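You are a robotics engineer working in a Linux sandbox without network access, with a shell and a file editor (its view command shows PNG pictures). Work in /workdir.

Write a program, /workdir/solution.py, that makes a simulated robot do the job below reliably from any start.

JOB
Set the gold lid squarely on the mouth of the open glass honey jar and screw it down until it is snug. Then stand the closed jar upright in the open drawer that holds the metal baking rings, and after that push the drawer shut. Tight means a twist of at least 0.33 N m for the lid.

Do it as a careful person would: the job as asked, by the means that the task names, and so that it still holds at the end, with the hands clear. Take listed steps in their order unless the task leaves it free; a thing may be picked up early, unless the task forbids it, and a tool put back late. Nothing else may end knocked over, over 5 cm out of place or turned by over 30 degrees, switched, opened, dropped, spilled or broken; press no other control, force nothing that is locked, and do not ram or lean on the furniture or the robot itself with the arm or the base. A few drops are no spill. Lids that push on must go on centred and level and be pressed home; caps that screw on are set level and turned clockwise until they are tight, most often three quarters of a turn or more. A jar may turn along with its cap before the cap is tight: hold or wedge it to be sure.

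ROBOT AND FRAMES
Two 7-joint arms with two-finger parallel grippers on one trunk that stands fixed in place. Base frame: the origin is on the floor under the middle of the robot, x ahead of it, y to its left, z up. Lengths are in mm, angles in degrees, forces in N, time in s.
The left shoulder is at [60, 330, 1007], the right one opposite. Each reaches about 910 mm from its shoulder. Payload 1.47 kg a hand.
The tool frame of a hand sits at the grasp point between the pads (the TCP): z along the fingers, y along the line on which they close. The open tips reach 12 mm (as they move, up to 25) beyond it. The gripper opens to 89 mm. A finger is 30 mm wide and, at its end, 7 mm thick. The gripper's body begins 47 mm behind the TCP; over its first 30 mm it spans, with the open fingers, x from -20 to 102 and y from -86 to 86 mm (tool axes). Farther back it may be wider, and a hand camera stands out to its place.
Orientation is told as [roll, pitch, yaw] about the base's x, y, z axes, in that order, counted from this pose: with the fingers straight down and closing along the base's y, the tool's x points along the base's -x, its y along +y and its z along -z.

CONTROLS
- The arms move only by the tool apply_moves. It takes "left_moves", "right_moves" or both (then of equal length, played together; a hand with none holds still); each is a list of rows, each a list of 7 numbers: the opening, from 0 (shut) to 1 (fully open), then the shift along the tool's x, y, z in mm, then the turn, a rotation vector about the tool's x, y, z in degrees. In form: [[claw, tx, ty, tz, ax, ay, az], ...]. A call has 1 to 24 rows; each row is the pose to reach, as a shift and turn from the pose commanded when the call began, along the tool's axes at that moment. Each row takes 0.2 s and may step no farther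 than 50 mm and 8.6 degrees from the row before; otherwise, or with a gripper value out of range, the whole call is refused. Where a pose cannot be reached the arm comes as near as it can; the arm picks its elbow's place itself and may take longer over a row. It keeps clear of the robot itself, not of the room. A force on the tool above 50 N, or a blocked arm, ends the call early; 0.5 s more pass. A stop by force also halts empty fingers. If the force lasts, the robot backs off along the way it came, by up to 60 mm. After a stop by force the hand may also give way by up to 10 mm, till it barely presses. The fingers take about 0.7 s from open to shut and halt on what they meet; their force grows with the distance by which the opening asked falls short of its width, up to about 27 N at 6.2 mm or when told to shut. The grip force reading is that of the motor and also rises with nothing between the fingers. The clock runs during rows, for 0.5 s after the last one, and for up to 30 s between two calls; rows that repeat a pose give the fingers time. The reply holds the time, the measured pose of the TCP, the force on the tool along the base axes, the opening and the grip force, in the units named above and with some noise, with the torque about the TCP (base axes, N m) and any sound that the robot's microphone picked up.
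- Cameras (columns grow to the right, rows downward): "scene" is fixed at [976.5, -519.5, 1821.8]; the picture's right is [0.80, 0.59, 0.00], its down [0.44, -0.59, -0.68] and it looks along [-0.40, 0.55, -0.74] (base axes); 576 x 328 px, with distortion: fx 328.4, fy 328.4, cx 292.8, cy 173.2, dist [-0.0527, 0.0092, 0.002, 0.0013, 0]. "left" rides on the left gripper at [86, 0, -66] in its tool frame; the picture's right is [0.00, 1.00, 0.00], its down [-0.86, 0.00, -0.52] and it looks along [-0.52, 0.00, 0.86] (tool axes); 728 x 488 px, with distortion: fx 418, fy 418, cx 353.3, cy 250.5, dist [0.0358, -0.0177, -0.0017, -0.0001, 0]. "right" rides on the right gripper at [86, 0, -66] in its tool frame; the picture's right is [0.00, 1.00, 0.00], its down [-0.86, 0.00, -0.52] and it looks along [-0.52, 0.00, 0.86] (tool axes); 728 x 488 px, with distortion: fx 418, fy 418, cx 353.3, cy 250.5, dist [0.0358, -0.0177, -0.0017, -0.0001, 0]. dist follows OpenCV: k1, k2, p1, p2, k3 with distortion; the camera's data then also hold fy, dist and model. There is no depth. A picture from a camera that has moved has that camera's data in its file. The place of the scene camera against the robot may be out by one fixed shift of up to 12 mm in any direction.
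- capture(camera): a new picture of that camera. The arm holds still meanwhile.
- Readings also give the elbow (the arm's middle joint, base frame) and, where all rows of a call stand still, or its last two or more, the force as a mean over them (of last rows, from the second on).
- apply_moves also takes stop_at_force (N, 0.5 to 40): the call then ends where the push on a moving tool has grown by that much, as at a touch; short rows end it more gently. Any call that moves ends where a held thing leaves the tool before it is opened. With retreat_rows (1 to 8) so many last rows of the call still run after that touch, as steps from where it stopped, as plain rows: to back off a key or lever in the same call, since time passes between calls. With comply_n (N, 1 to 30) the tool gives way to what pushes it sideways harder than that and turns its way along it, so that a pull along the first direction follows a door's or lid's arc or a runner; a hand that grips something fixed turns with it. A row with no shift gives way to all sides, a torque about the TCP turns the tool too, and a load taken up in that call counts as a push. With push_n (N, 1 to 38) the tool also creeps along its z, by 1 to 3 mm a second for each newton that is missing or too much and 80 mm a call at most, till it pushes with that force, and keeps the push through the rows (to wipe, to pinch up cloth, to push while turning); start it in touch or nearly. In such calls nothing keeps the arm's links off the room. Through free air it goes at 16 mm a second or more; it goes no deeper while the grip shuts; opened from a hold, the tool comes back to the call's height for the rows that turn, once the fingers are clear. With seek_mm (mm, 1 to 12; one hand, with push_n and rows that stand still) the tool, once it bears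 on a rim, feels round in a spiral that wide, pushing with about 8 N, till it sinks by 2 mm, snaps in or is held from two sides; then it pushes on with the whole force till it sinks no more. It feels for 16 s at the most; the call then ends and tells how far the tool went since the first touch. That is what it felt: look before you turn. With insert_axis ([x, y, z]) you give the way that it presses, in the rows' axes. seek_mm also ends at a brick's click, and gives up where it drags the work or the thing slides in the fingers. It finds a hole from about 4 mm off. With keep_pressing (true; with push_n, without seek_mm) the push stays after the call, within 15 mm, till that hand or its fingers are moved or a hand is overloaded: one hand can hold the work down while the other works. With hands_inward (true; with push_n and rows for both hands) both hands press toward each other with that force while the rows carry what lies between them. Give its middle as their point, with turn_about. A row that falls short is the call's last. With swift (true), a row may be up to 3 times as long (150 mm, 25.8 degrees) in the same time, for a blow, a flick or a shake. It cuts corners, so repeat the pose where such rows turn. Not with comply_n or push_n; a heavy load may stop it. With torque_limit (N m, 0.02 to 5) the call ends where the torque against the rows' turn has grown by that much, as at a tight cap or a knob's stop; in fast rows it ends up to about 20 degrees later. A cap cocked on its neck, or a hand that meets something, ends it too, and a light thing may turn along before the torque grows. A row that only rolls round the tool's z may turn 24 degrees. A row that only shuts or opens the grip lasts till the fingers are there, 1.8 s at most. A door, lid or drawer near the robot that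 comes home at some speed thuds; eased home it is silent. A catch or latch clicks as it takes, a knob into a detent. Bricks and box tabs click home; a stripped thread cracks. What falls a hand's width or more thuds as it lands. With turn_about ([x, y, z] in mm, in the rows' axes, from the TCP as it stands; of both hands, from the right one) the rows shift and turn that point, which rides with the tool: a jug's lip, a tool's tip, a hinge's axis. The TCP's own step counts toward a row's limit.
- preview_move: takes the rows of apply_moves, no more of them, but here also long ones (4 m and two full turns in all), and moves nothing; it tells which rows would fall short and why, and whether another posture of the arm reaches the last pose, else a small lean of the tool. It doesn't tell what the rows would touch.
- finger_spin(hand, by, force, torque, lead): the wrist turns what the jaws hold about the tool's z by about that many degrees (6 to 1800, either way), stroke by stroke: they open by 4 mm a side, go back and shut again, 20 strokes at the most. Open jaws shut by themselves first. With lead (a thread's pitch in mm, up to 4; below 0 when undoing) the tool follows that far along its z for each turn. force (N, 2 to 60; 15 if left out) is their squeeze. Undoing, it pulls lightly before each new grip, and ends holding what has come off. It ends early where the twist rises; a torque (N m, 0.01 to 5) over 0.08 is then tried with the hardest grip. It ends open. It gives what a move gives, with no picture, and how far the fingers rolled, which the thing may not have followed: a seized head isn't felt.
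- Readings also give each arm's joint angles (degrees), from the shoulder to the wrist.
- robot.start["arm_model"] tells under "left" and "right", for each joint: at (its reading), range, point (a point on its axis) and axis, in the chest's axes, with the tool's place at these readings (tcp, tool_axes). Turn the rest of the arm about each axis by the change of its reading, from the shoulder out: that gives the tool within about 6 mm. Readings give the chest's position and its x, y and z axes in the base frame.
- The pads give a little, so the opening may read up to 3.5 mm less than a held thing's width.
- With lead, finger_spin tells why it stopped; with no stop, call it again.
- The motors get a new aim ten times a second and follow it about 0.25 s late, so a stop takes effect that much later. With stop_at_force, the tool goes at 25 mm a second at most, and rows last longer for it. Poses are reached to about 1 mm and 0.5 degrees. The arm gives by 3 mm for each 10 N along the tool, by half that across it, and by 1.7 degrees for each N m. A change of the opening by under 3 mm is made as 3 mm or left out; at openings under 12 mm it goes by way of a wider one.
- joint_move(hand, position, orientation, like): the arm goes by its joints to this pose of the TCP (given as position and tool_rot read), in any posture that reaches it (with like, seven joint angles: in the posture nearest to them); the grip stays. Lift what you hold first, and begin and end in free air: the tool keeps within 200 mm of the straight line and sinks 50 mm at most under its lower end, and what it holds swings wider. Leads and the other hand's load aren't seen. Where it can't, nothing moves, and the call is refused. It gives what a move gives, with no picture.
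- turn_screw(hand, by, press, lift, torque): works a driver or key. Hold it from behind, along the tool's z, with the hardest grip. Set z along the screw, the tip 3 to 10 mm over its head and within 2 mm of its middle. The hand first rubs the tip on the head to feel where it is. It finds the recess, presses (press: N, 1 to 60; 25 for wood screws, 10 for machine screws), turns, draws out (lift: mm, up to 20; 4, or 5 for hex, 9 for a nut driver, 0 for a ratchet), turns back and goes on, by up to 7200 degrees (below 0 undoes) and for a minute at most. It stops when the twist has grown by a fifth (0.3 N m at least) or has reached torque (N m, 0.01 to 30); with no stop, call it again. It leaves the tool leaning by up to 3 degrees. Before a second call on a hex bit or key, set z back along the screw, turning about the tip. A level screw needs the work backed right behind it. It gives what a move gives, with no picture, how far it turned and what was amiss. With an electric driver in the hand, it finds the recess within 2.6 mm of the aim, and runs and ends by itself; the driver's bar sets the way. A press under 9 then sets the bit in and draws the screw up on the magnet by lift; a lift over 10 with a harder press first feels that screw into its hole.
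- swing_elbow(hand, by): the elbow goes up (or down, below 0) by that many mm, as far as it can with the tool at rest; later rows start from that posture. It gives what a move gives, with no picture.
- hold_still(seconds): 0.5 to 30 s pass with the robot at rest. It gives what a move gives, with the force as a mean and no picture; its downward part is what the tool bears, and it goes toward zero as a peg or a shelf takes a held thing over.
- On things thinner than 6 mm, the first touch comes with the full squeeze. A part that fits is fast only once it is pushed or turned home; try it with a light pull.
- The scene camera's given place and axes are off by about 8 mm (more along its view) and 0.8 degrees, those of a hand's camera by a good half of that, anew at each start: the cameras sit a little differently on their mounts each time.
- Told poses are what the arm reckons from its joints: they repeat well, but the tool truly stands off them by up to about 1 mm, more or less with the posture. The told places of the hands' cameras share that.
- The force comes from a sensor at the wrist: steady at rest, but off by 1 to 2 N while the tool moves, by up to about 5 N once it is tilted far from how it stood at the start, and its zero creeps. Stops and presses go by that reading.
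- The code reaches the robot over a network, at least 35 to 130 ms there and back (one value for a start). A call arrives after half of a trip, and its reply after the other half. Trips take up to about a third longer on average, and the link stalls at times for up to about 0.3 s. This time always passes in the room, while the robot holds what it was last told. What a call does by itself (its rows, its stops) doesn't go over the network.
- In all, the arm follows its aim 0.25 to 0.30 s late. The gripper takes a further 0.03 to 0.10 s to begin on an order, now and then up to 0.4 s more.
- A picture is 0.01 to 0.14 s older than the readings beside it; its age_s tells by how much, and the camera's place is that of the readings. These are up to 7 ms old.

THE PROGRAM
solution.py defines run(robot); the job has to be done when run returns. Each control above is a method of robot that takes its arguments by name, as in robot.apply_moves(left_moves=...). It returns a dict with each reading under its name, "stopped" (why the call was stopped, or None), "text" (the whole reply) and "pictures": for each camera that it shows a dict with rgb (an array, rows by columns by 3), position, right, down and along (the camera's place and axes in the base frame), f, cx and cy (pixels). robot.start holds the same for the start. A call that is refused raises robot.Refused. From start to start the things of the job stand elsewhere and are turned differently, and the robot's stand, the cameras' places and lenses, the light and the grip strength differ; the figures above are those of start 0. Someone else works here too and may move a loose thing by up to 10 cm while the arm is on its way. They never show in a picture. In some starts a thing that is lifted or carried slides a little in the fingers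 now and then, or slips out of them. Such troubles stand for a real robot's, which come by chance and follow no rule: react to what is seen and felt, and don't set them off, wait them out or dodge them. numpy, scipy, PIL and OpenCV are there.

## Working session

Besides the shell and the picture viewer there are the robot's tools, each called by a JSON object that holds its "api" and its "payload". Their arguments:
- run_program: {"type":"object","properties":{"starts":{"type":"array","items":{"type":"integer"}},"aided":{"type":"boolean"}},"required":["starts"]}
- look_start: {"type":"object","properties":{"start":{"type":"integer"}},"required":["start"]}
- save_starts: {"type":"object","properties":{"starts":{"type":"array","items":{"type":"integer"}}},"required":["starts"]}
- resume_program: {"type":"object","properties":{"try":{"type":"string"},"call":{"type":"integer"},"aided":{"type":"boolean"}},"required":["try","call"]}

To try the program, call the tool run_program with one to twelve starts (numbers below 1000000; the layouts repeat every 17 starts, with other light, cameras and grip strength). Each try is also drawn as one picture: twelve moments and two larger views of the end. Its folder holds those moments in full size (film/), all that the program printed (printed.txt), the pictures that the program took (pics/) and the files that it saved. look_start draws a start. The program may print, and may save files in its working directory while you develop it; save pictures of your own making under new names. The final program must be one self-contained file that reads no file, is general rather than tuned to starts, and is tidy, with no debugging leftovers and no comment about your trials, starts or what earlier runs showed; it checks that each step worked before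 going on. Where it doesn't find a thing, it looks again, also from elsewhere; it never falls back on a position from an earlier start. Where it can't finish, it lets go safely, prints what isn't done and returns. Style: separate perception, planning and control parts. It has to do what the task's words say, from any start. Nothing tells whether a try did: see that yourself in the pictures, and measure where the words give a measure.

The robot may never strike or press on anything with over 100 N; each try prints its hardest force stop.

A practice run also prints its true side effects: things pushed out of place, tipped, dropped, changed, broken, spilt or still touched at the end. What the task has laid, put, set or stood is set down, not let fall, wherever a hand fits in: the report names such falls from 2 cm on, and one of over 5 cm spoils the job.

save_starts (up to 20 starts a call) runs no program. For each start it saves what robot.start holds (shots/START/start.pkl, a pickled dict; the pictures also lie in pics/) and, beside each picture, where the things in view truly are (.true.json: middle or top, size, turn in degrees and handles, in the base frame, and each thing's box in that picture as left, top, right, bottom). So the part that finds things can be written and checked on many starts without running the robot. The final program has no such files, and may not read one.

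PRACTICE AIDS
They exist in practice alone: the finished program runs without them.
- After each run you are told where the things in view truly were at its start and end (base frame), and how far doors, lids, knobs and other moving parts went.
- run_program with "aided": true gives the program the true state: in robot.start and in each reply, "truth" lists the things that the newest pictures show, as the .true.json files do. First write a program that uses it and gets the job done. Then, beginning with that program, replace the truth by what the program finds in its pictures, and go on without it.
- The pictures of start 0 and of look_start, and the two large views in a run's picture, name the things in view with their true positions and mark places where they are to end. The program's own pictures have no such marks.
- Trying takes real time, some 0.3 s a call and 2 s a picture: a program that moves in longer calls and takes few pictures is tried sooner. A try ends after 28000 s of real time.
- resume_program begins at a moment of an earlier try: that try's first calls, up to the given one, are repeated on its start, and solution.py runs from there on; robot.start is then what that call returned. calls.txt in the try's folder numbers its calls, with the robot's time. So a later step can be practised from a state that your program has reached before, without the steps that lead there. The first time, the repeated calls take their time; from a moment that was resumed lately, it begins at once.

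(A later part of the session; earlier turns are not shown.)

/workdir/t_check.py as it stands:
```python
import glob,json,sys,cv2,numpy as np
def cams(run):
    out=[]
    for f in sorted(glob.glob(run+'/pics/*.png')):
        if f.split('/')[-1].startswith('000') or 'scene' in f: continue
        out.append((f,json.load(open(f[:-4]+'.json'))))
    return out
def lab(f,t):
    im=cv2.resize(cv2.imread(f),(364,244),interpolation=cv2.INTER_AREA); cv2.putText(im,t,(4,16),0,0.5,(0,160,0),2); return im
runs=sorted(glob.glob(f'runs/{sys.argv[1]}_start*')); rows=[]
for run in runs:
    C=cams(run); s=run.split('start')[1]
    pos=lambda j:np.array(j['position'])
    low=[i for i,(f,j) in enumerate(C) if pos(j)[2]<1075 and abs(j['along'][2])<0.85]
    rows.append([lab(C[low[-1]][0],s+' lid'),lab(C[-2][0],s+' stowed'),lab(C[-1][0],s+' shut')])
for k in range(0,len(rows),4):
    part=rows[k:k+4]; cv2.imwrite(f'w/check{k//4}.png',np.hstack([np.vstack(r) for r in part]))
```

View /workdir/w/check0.png

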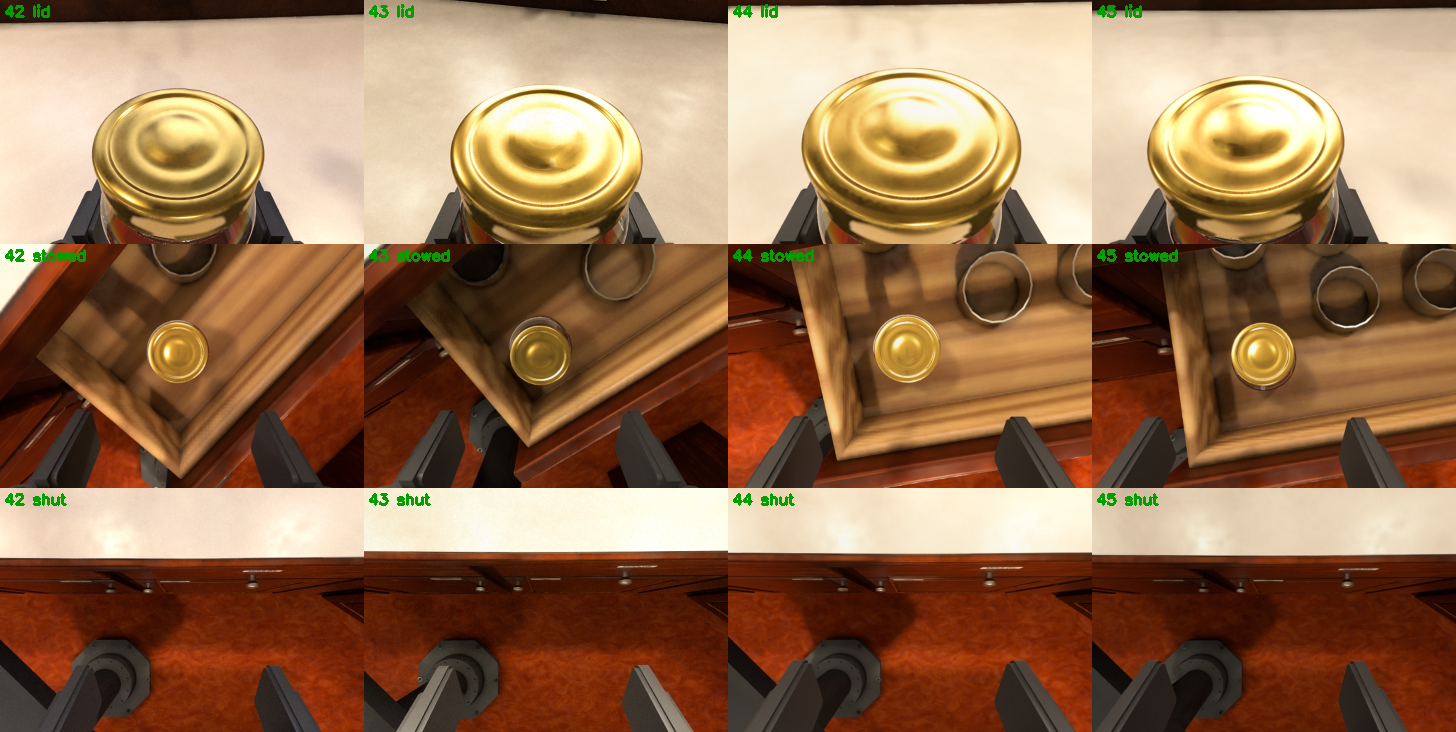

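View /workdir/w/check1.png

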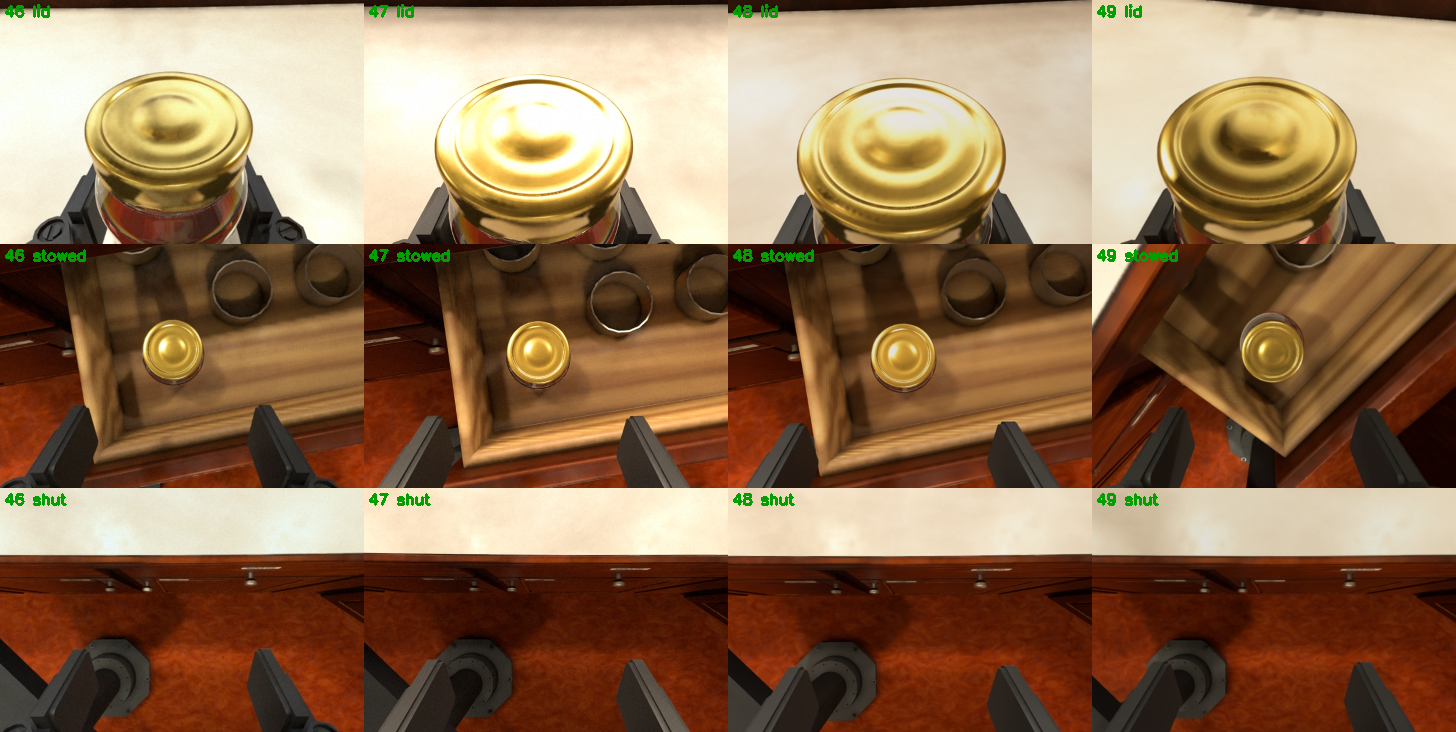

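View /workdir/w/check2.png

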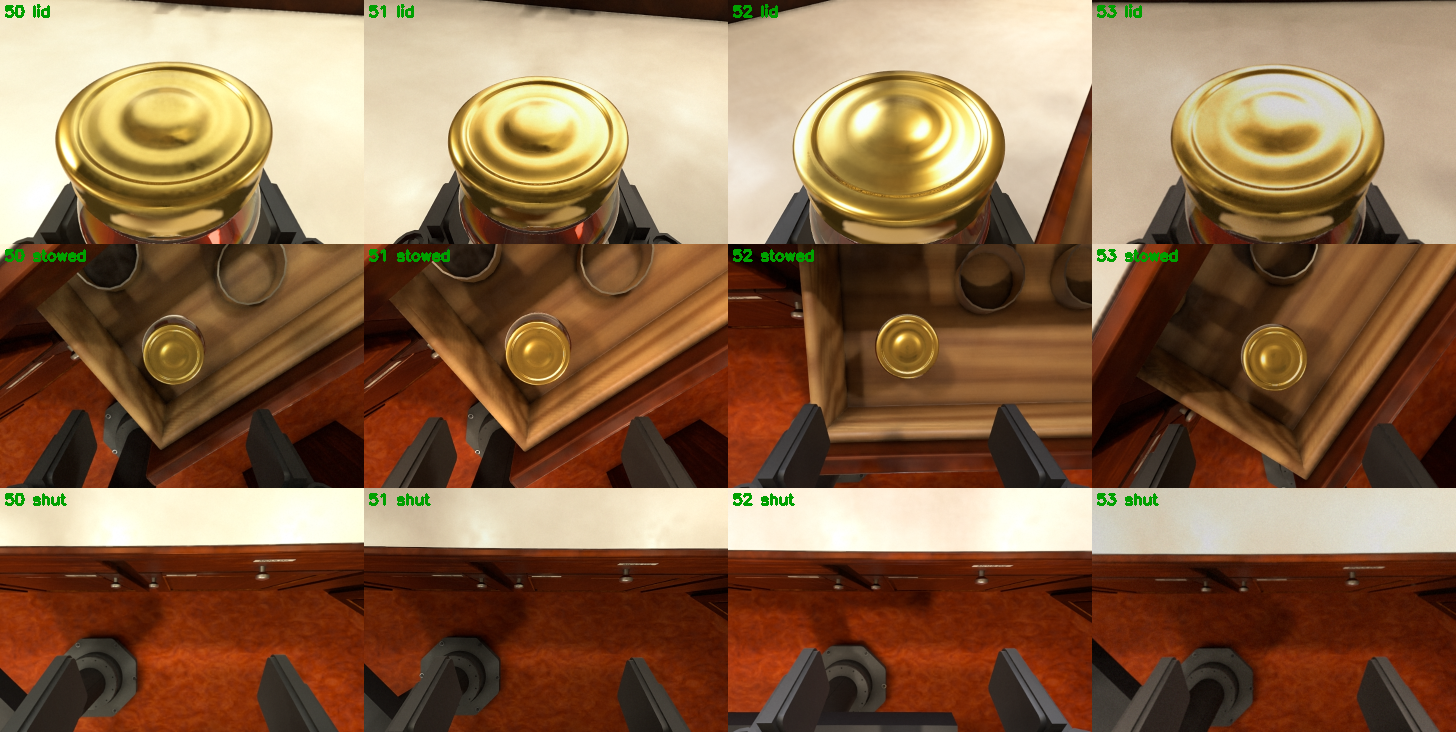

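{"api": "run_program", "payload": {"starts": [54,55,56,57,58,1003,2417,5150,77777,123456,400009,918273], "aided": false}}

```text
start 54: the program ran to its end; ended at 267 s after 128 calls; force stops 0; side effects: none; picture: runs/015_start54/film.png
truly, at the start (base frame, mm): honey jar middle [587.0, 240.0, 958.0], turned -162.0 degrees; u tin drawer top [842.0, -14.0, 739.0], turned -45.0 degrees; mould drawer middle [795.0, -60.0, 766.0], slid to 200.0 (shut 0.0, open 380.0); lid middle [608.0, 354.0, 917.0], turned -135.0 degrees
truly, at the end (base frame, mm): honey jar middle [769.0, 153.0, 787.0], turned -154.0 degrees; mould drawer middle [937.0, 81.0, 766.0], slid to -0.0 (shut 0.0, open 380.0); spoon drawer middle [502.0, 516.0, 766.0], slid to 0.0 (shut 0.0, open 380.0)
truly, parts that move: mould drawer slides from 0 (shut) to 380 (open) mm: 200 at the start, 0 to 200 on the way, -0 at the end; spoon drawer slides from 0 (shut) to 380 (open) mm: 0 at the start, 0 to 0 on the way, 0 at the end; baking cupboard door turns from 0 (shut) to 100 (open) degrees: 0 at the start, 0 to 0 on the way, 0 at the end
The lid is on, with a twist of 0.51 N m.
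The jar stands in the drawer.
The drawer is shut.

start 55: the program ran to its end; ended at 262 s after 119 calls; force stops 0; side effects: none; picture: runs/015_start55/film.png
truly, at the start (base frame, mm): honey jar middle [737.0, 238.0, 958.0], turned 102.0 degrees; u tin drawer top [842.0, -84.0, 739.0], turned -45.0 degrees; mould drawer middle [795.0, -131.0, 766.0], slid to 200.0 (shut 0.0, open 380.0); night light middle [635.0, 770.0, 980.0], turned -45.0 degrees; potted lemon tree middle [682.0, 851.0, 1281.0], turned -135.0 degrees
truly, at the end (base frame, mm): honey jar middle [754.0, 81.0, 787.0], turned 105.0 degrees; mould drawer middle [937.0, 11.0, 766.0], slid to -0.0 (shut 0.0, open 380.0); night light middle [635.0, 770.0, 980.0], turned -45.0 degrees; plug-in charger middle [725.0, 712.0, 980.0], turned -45.0 degrees; potted lemon tree middle [682.0, 851.0, 1281.0], turned -135.0 degrees
truly, parts that move: mould drawer slides from 0 (shut) to 380 (open) mm: 200 at the start, 0 to 200 on the way, -0 at the end; spoon drawer slides from 0 (shut) to 380 (open) mm: 0 at the start, 0 to 0 on the way, 0 at the end
The lid is on, with a twist of 0.47 N m.
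The jar stands in the drawer.
The drawer is shut.

start 56: the program ran to its end; ended at 284 s after 143 calls; force stops 0; side effects: none; picture: runs/015_start56/film.png
truly, at the start (base frame, mm): honey jar middle [735.0, 380.0, 958.0], turned -116.0 degrees; u tin drawer top [913.0, -84.0, 739.0], turned -45.0 degrees; mould drawer middle [866.0, -131.0, 766.0], slid to 200.0 (shut 0.0, open 380.0)
truly, at the end (base frame, mm): honey jar middle [833.0, 76.0, 787.0], turned -130.0 degrees; mould drawer middle [1007.0, 11.0, 766.0], slid to -0.0 (shut 0.0, open 380.0)
truly, parts that move: mould drawer slides from 0 (shut) to 380 (open) mm: 200 at the start, -0 to 200 on the way, -0 at the end; spoon drawer slides from 0 (shut) to 380 (open) mm: 0 at the start, 0 to 0 on the way, 0 at the end; baking cupboard door turns from 0 (shut) to 100 (open) degrees: 0 at the start, 0 to 0 on the way, 0 at the end
Trouble: the jar slipped from the left hand.
The lid is on, with a twist of 0.46 N m.
The jar stands in the drawer.
The drawer is shut.

start 57: the program ran to its end; ended at 263 s after 139 calls; force stops 0; side effects: none; picture: runs/015_start57/film.png
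truly, at the start (base frame, mm): honey jar middle [591.0, 286.0, 958.0], turned 45.0 degrees; u tin drawer top [771.0, -14.0, 739.0], turned -45.0 degrees; mould drawer middle [725.0, -60.0, 766.0], slid to 200.0 (shut 0.0, open 380.0); lid middle [537.0, 354.0, 917.0], turned -135.0 degrees
truly, at the end (base frame, mm): mould drawer middle [866.0, 81.0, 766.0], slid to -0.0 (shut 0.0, open 380.0); night light middle [565.0, 841.0, 980.0], turned -45.0 degrees; plug-in charger middle [655.0, 782.0, 980.0], turned -45.0 degrees; spoon drawer middle [431.0, 516.0, 766.0], slid to 0.0 (shut 0.0, open 380.0)
truly, parts that move: mould drawer slides from 0 (shut) to 380 (open) mm: 200 at the start, -0 to 200 on the way, -0 at the end; spoon drawer slides from 0 (shut) to 380 (open) mm: 0 at the start, 0 to 0 on the way, 0 at the end
The lid is on, with a twist of 0.48 N m.
The jar stands in the drawer.
The drawer is shut.

start 58: the program ran to its end; ended at 242 s after 130 calls; force stops 0; side effects: none; picture: runs/015_start58/film.png
truly, at the start (base frame, mm): honey jar middle [712.0, 210.0, 958.0], turned 24.0 degrees; u tin drawer top [771.0, -14.0, 739.0], turned -45.0 degrees; mould drawer middle [725.0, -60.0, 766.0], slid to 200.0 (shut 0.0, open 380.0); lid middle [537.0, 354.0, 917.0], turned -135.0 degrees
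truly, at the end (base frame, mm): mould drawer middle [866.0, 81.0, 766.0], slid to -0.0 (shut 0.0, open 380.0); night light middle [565.0, 841.0, 980.0], turned -45.0 degrees; plug-in charger middle [655.0, 782.0, 980.0], turned -45.0 degrees; spoon drawer middle [431.0, 516.0, 766.0], slid to 0.0 (shut 0.0, open 380.0)
truly, parts that move: mould drawer slides from 0 (shut) to 380 (open) mm: 200 at the start, 0 to 200 on the way, -0 at the end; spoon drawer slides from 0 (shut) to 380 (open) mm: 0 at the start, 0 to 0 on the way, 0 at the end; baking cupboard door turns from 0 (shut) to 100 (open) degrees: 0 at the start, 0 to 0 on the way, 0 at the end
The lid is on, with a twist of 0.44 N m.
The jar stands in the drawer.
The drawer is shut.

start 1003: the program ran to its end; ended at 256 s after 122 calls; force stops 0; side effects: none; picture: runs/015_start1003/film.png
truly, at the start (base frame, mm): honey jar middle [646.0, 409.0, 958.0], turned 127.0 degrees; u tin drawer top [842.0, -84.0, 739.0], turned -45.0 degrees; mould drawer middle [795.0, -131.0, 766.0], slid to 200.0 (shut 0.0, open 380.0)
truly, at the end (base frame, mm): honey jar middle [743.0, 83.0, 787.0], turned 143.0 degrees; mould drawer middle [937.0, 10.0, 766.0], slid to -0.0 (shut 0.0, open 380.0); night light middle [635.0, 770.0, 980.0], turned -45.0 degrees; plug-in charger middle [726.0, 711.0, 980.0], turned -45.0 degrees; potted lemon tree middle [682.0, 851.0, 1281.0], turned -135.0 degrees
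truly, parts that move: mould drawer slides from 0 (shut) to 380 (open) mm: 200 at the start, 0 to 200 on the way, -0 at the end; spoon drawer slides from 0 (shut) to 380 (open) mm: 0 at the start, 0 to 0 on the way, 0 at the end; baking cupboard door turns from 0 (shut) to 100 (open) degrees: 0 at the start, 0 to 0 on the way, 0 at the end
Trouble: the jar slipped from the left hand.
The lid is on, with a twist of 0.48 N m.
The jar stands in the drawer.
The drawer is shut.

start 2417: the program ran to its end; ended at 257 s after 121 calls; force stops 0; side effects: none; picture: runs/015_start2417/film.png
truly, at the start (base frame, mm): honey jar middle [587.0, 241.0, 958.0], turned -162.0 degrees; u tin drawer top [842.0, -14.0, 739.0], turned -45.0 degrees; mould drawer middle [795.0, -60.0, 766.0], slid to 200.0 (shut 0.0, open 380.0)
truly, at the end (base frame, mm): honey jar middle [768.0, 151.0, 787.0], turned -153.0 degrees; mould drawer middle [937.0, 81.0, 766.0], slid to -0.0 (shut 0.0, open 380.0); spoon drawer middle [502.0, 516.0, 766.0], slid to 0.0 (shut 0.0, open 380.0)
truly, parts that move: mould drawer slides from 0 (shut) to 380 (open) mm: 200 at the start, -0 to 200 on the way, -0 at the end; spoon drawer slides from 0 (shut) to 380 (open) mm: 0 at the start, 0 to 0 on the way, 0 at the end
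The lid is on, with a twist of 0.48 N m.
The jar stands in the drawer.
The drawer is shut.

start 5150: the program ran to its end; ended at 274 s after 118 calls; force stops 0; side effects: none; picture: runs/015_start5150/film.png
truly, at the start (base frame, mm): honey jar middle [735.0, 212.0, 958.0], turned -135.0 degrees; u tin drawer top [842.0, -84.0, 739.0], turned -45.0 degrees; mould drawer middle [795.0, -131.0, 766.0], slid to 200.0 (shut 0.0, open 380.0)
truly, at the end (base frame, mm): honey jar middle [745.0, 89.0, 787.0], turned -116.0 degrees; mould drawer middle [937.0, 11.0, 766.0], slid to -0.0 (shut 0.0, open 380.0)
truly, parts that move: mould drawer slides from 0 (shut) to 380 (open) mm: 200 at the start, -0 to 200 on the way, -0 at the end; spoon drawer slides from 0 (shut) to 380 (open) mm: 0 at the start, 0 to 0 on the way, 0 at the end; baking cupboard door turns from 0 (shut) to 100 (open) degrees: 0 at the start, 0 to 0 on the way, 0 at the end
The lid is on, with a twist of 0.44 N m.
The jar stands in the drawer.
The drawer is shut.

start 77777: the program ran to its end; ended at 267 s after 148 calls; force stops 0; side effects: none; picture: runs/015_start77777/film.png
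truly, at the start (base frame, mm): honey jar middle [509.0, 298.0, 958.0], turned 57.0 degrees; u tin drawer top [771.0, 57.0, 739.0], turned -45.0 degrees; mould drawer middle [725.0, 10.0, 766.0], slid to 200.0 (shut 0.0, open 380.0); lid middle [537.0, 424.0, 917.0], turned -135.0 degrees
truly, at the end (base frame, mm): honey jar middle [692.0, 230.0, 787.0], turned 41.0 degrees; mould drawer middle [866.0, 152.0, 766.0], slid to -0.0 (shut 0.0, open 380.0); spoon drawer middle [431.0, 587.0, 766.0], slid to 0.0 (shut 0.0, open 380.0)
truly, parts that move: mould drawer slides from 0 (shut) to 380 (open) mm: 200 at the start, -0 to 200 on the way, -0 at the end; spoon drawer slides from 0 (shut) to 380 (open) mm: 0 at the start, 0 to 0 on the way, 0 at the end; baking cupboard door turns from 0 (shut) to 100 (open) degrees: 0 at the start, 0 to 0 on the way, 0 at the end
The lid is on, with a twist of 0.45 N m.
Trouble: the closed jar slipped from the left hand.
The jar stands in the drawer.
The drawer is shut.

start 123456: the program ran to its end; ended at 233 s after 119 calls; force stops 0; side effects: none; picture: runs/015_start123456/film.png
truly, at the start (base frame, mm): honey jar middle [509.0, 298.0, 958.0], turned 57.0 degrees; u tin drawer top [771.0, 57.0, 739.0], turned -45.0 degrees; mould drawer middle [725.0, 10.0, 766.0], slid to 200.0 (shut 0.0, open 380.0); lid middle [537.0, 424.0, 917.0], turned -135.0 degrees
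truly, at the end (base frame, mm): honey jar middle [689.0, 232.0, 787.0], turned 48.0 degrees; mould drawer middle [866.0, 152.0, 766.0], slid to -0.0 (shut 0.0, open 380.0); spoon drawer middle [431.0, 587.0, 766.0], slid to 0.0 (shut 0.0, open 380.0)
truly, parts that move: mould drawer slides from 0 (shut) to 380 (open) mm: 200 at the start, -0 to 200 on the way, -0 at the end; spoon drawer slides from 0 (shut) to 380 (open) mm: 0 at the start, 0 to 0 on the way, 0 at the end; baking cupboard door turns from 0 (shut) to 100 (open) degrees: 0 at the start, 0 to 0 on the way, 0 at the end
The lid is on, with a twist of 0.47 N m.
The jar stands in the drawer.
The drawer is shut.

start 400009: the program ran to its end; ended at 265 s after 120 calls; force stops 0; side effects: none; picture: runs/015_start400009/film.png
truly, at the start (base frame, mm): honey jar middle [735.0, 212.0, 958.0], turned -135.0 degrees; u tin drawer top [842.0, -84.0, 739.0], turned -45.0 degrees; mould drawer middle [795.0, -131.0, 766.0], slid to 200.0 (shut 0.0, open 380.0); night light middle [635.0, 770.0, 980.0], turned -45.0 degrees
truly, at the end (base frame, mm): honey jar middle [742.0, 85.0, 787.0], turned -117.0 degrees; mould drawer middle [937.0, 11.0, 766.0], slid to -0.0 (shut 0.0, open 380.0); plug-in charger middle [725.0, 712.0, 980.0], turned -45.0 degrees
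truly, parts that move: mould drawer slides from 0 (shut) to 380 (open) mm: 200 at the start, -0 to 200 on the way, -0 at the end; spoon drawer slides from 0 (shut) to 380 (open) mm: 0 at the start, 0 to 0 on the way, 0 at the end; baking cupboard door turns from 0 (shut) to 100 (open) degrees: 0 at the start, 0 to 0 on the way, 0 at the end
The lid is on, with a twist of 0.47 N m.
The jar stands in the drawer.
The drawer is shut.

start 918273: the program ran to its end; ended at 300 s after 150 calls; force stops 0; side effects: none; picture: runs/015_start918273/film.png
truly, at the start (base frame, mm): honey jar middle [560.0, -130.0, 958.0], turned -86.0 degrees; u tin drawer top [586.0, -505.0, 739.0], turned -90.0 degrees; mould drawer middle [520.0, -505.0, 766.0], slid to 200.0 (shut 0.0, open 380.0)
truly, at the end (base frame, mm): honey jar middle [642.0, -339.0, 787.0], turned -111.0 degrees; mould drawer middle [720.0, -505.0, 766.0], slid to -0.0 (shut 0.0, open 380.0)
truly, parts that move: mould drawer slides from 0 (shut) to 380 (open) mm: 200 at the start, 0 to 200 on the way, -0 at the end; spoon drawer slides from 0 (shut) to 380 (open) mm: 0 at the start, 0 to 0 on the way, 0 at the end; whisk drawer slides from 0 (shut) to 380 (open) mm: 0 at the start, 0 to 0 on the way, 0 at the end; baking cupboard door turns from 0 (shut) to 100 (open) degrees: 0 at the start, 0 to 0 on the way, 0 at the end
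The lid is on, with a twist of 0.45 N m.
The jar stands in the drawer.
The drawer is shut.
```

View /workdir/runs/014_start44/film.png

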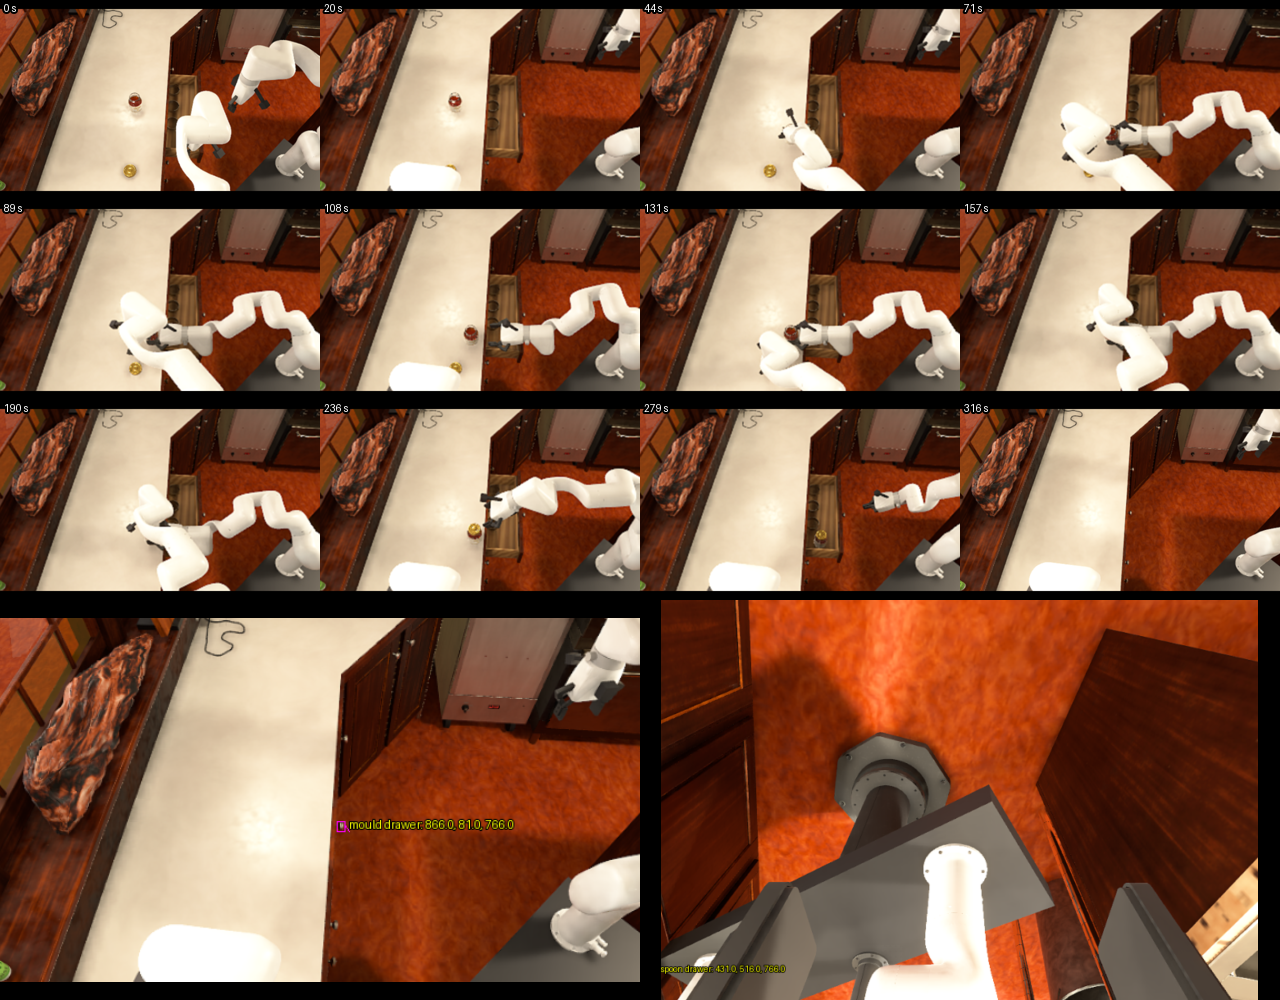

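```bash
cd /workdir && python3 t_check.py 015 && python3 - <<'E'
import cv2,numpy as np
cv2.imwrite('/workdir/w/check_all.png',np.vstack([cv2.resize(cv2.imread(f'/workdir/w/check{k}.png'),None,fx=0.75,fy=0.75,interpolation=cv2.INTER_AREA) for k in range(3)]))
E
cmp solution.py runs/015_start54/solution.py && cmp solution.py runs/014_start42/solution.py && echo same; sed -n '36,50p' runs/014_start44/calls.txt | tr '\n' ';'; echo; grep -c . runs/01[45]_*/printed.txt | grep -v ':3'; grep -ho "twist of [0-9.]*" runs/01[45]_*/printed.txt | sort | sed -n '1p;$p'
```

```text
same
36 68.7 s capture;37 71.0 s joint_move;38 71.1 s capture;39 73.5 s apply_moves;40 73.6 s capture;41 78.6 s apply_moves;42 78.7 s capture;43 79.7 s apply_moves;44 81.6 s apply_moves;45 83.6 s apply_moves;46 85.3 s apply_moves;47 85.3 s capture;48 86.8 s apply_moves;49 88.7 s apply_moves;50 90.0 s apply_moves;
runs/014_start42/printed.txt:4
runs/014_start44/printed.txt:6
runs/014_start52/printed.txt:4
runs/015_start1003/printed.txt:4
runs/015_start56/printed.txt:4
runs/015_start77777/printed.txt:4
twist of 0.44
twist of 0.55
```

View /workdir/w/check_all.png

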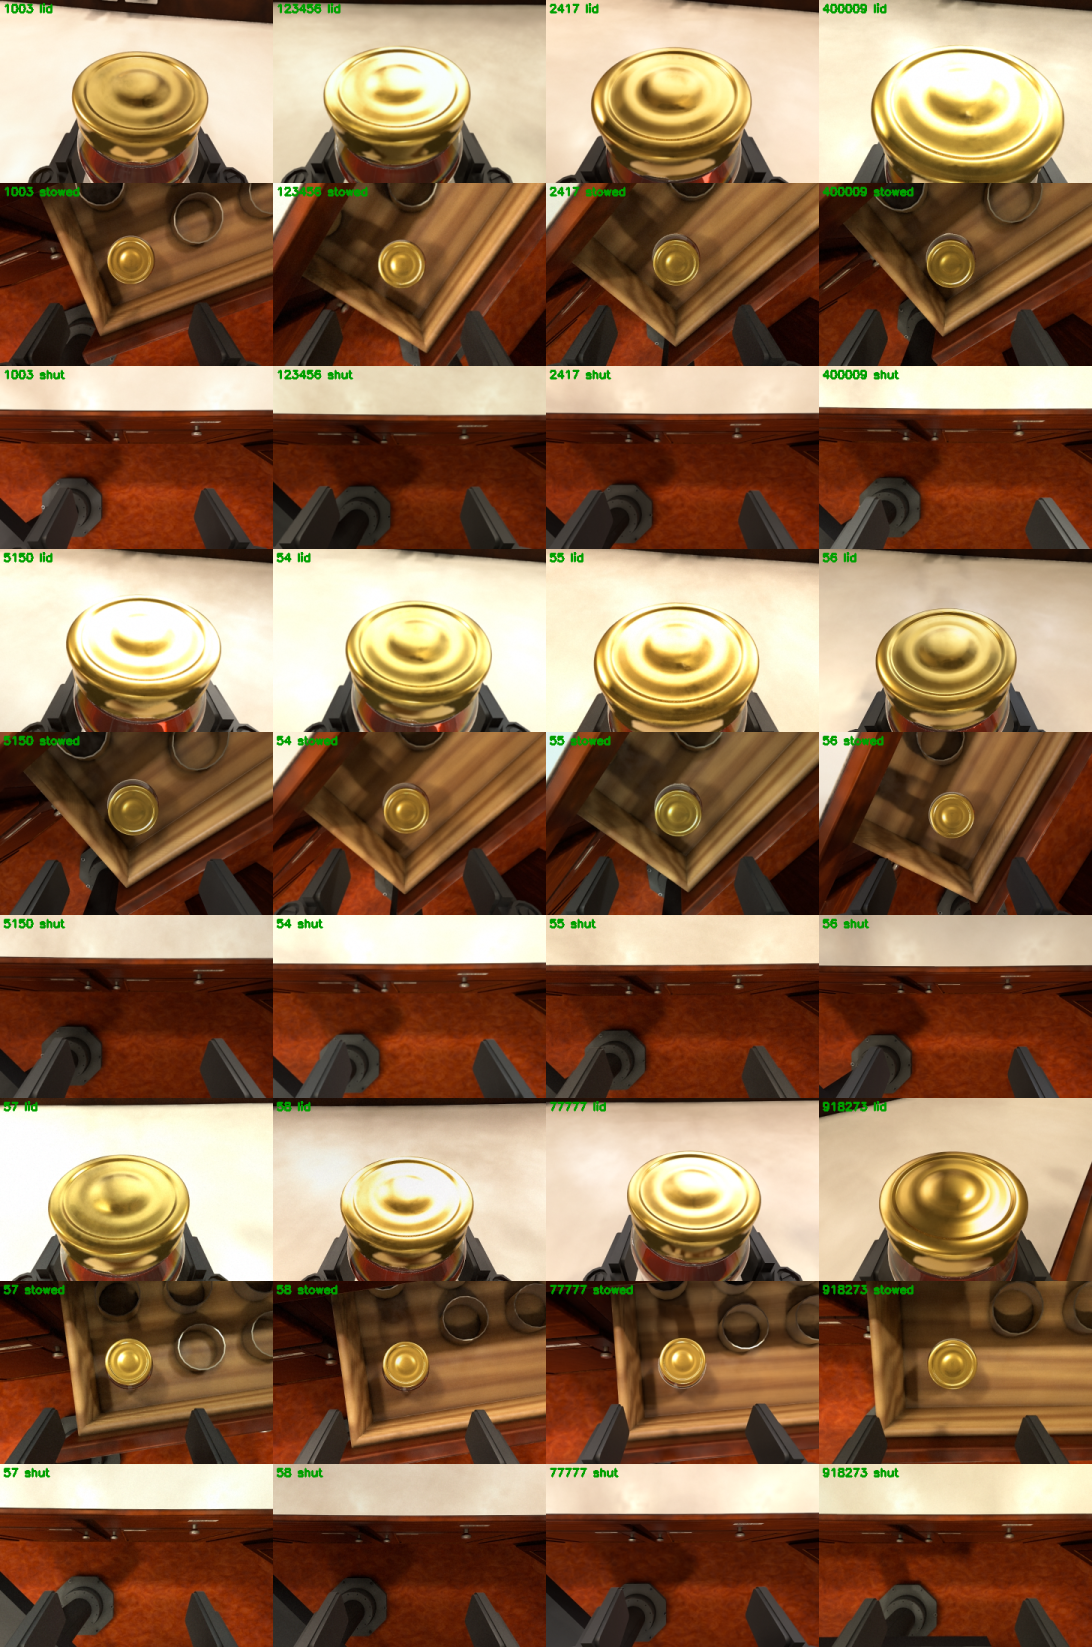

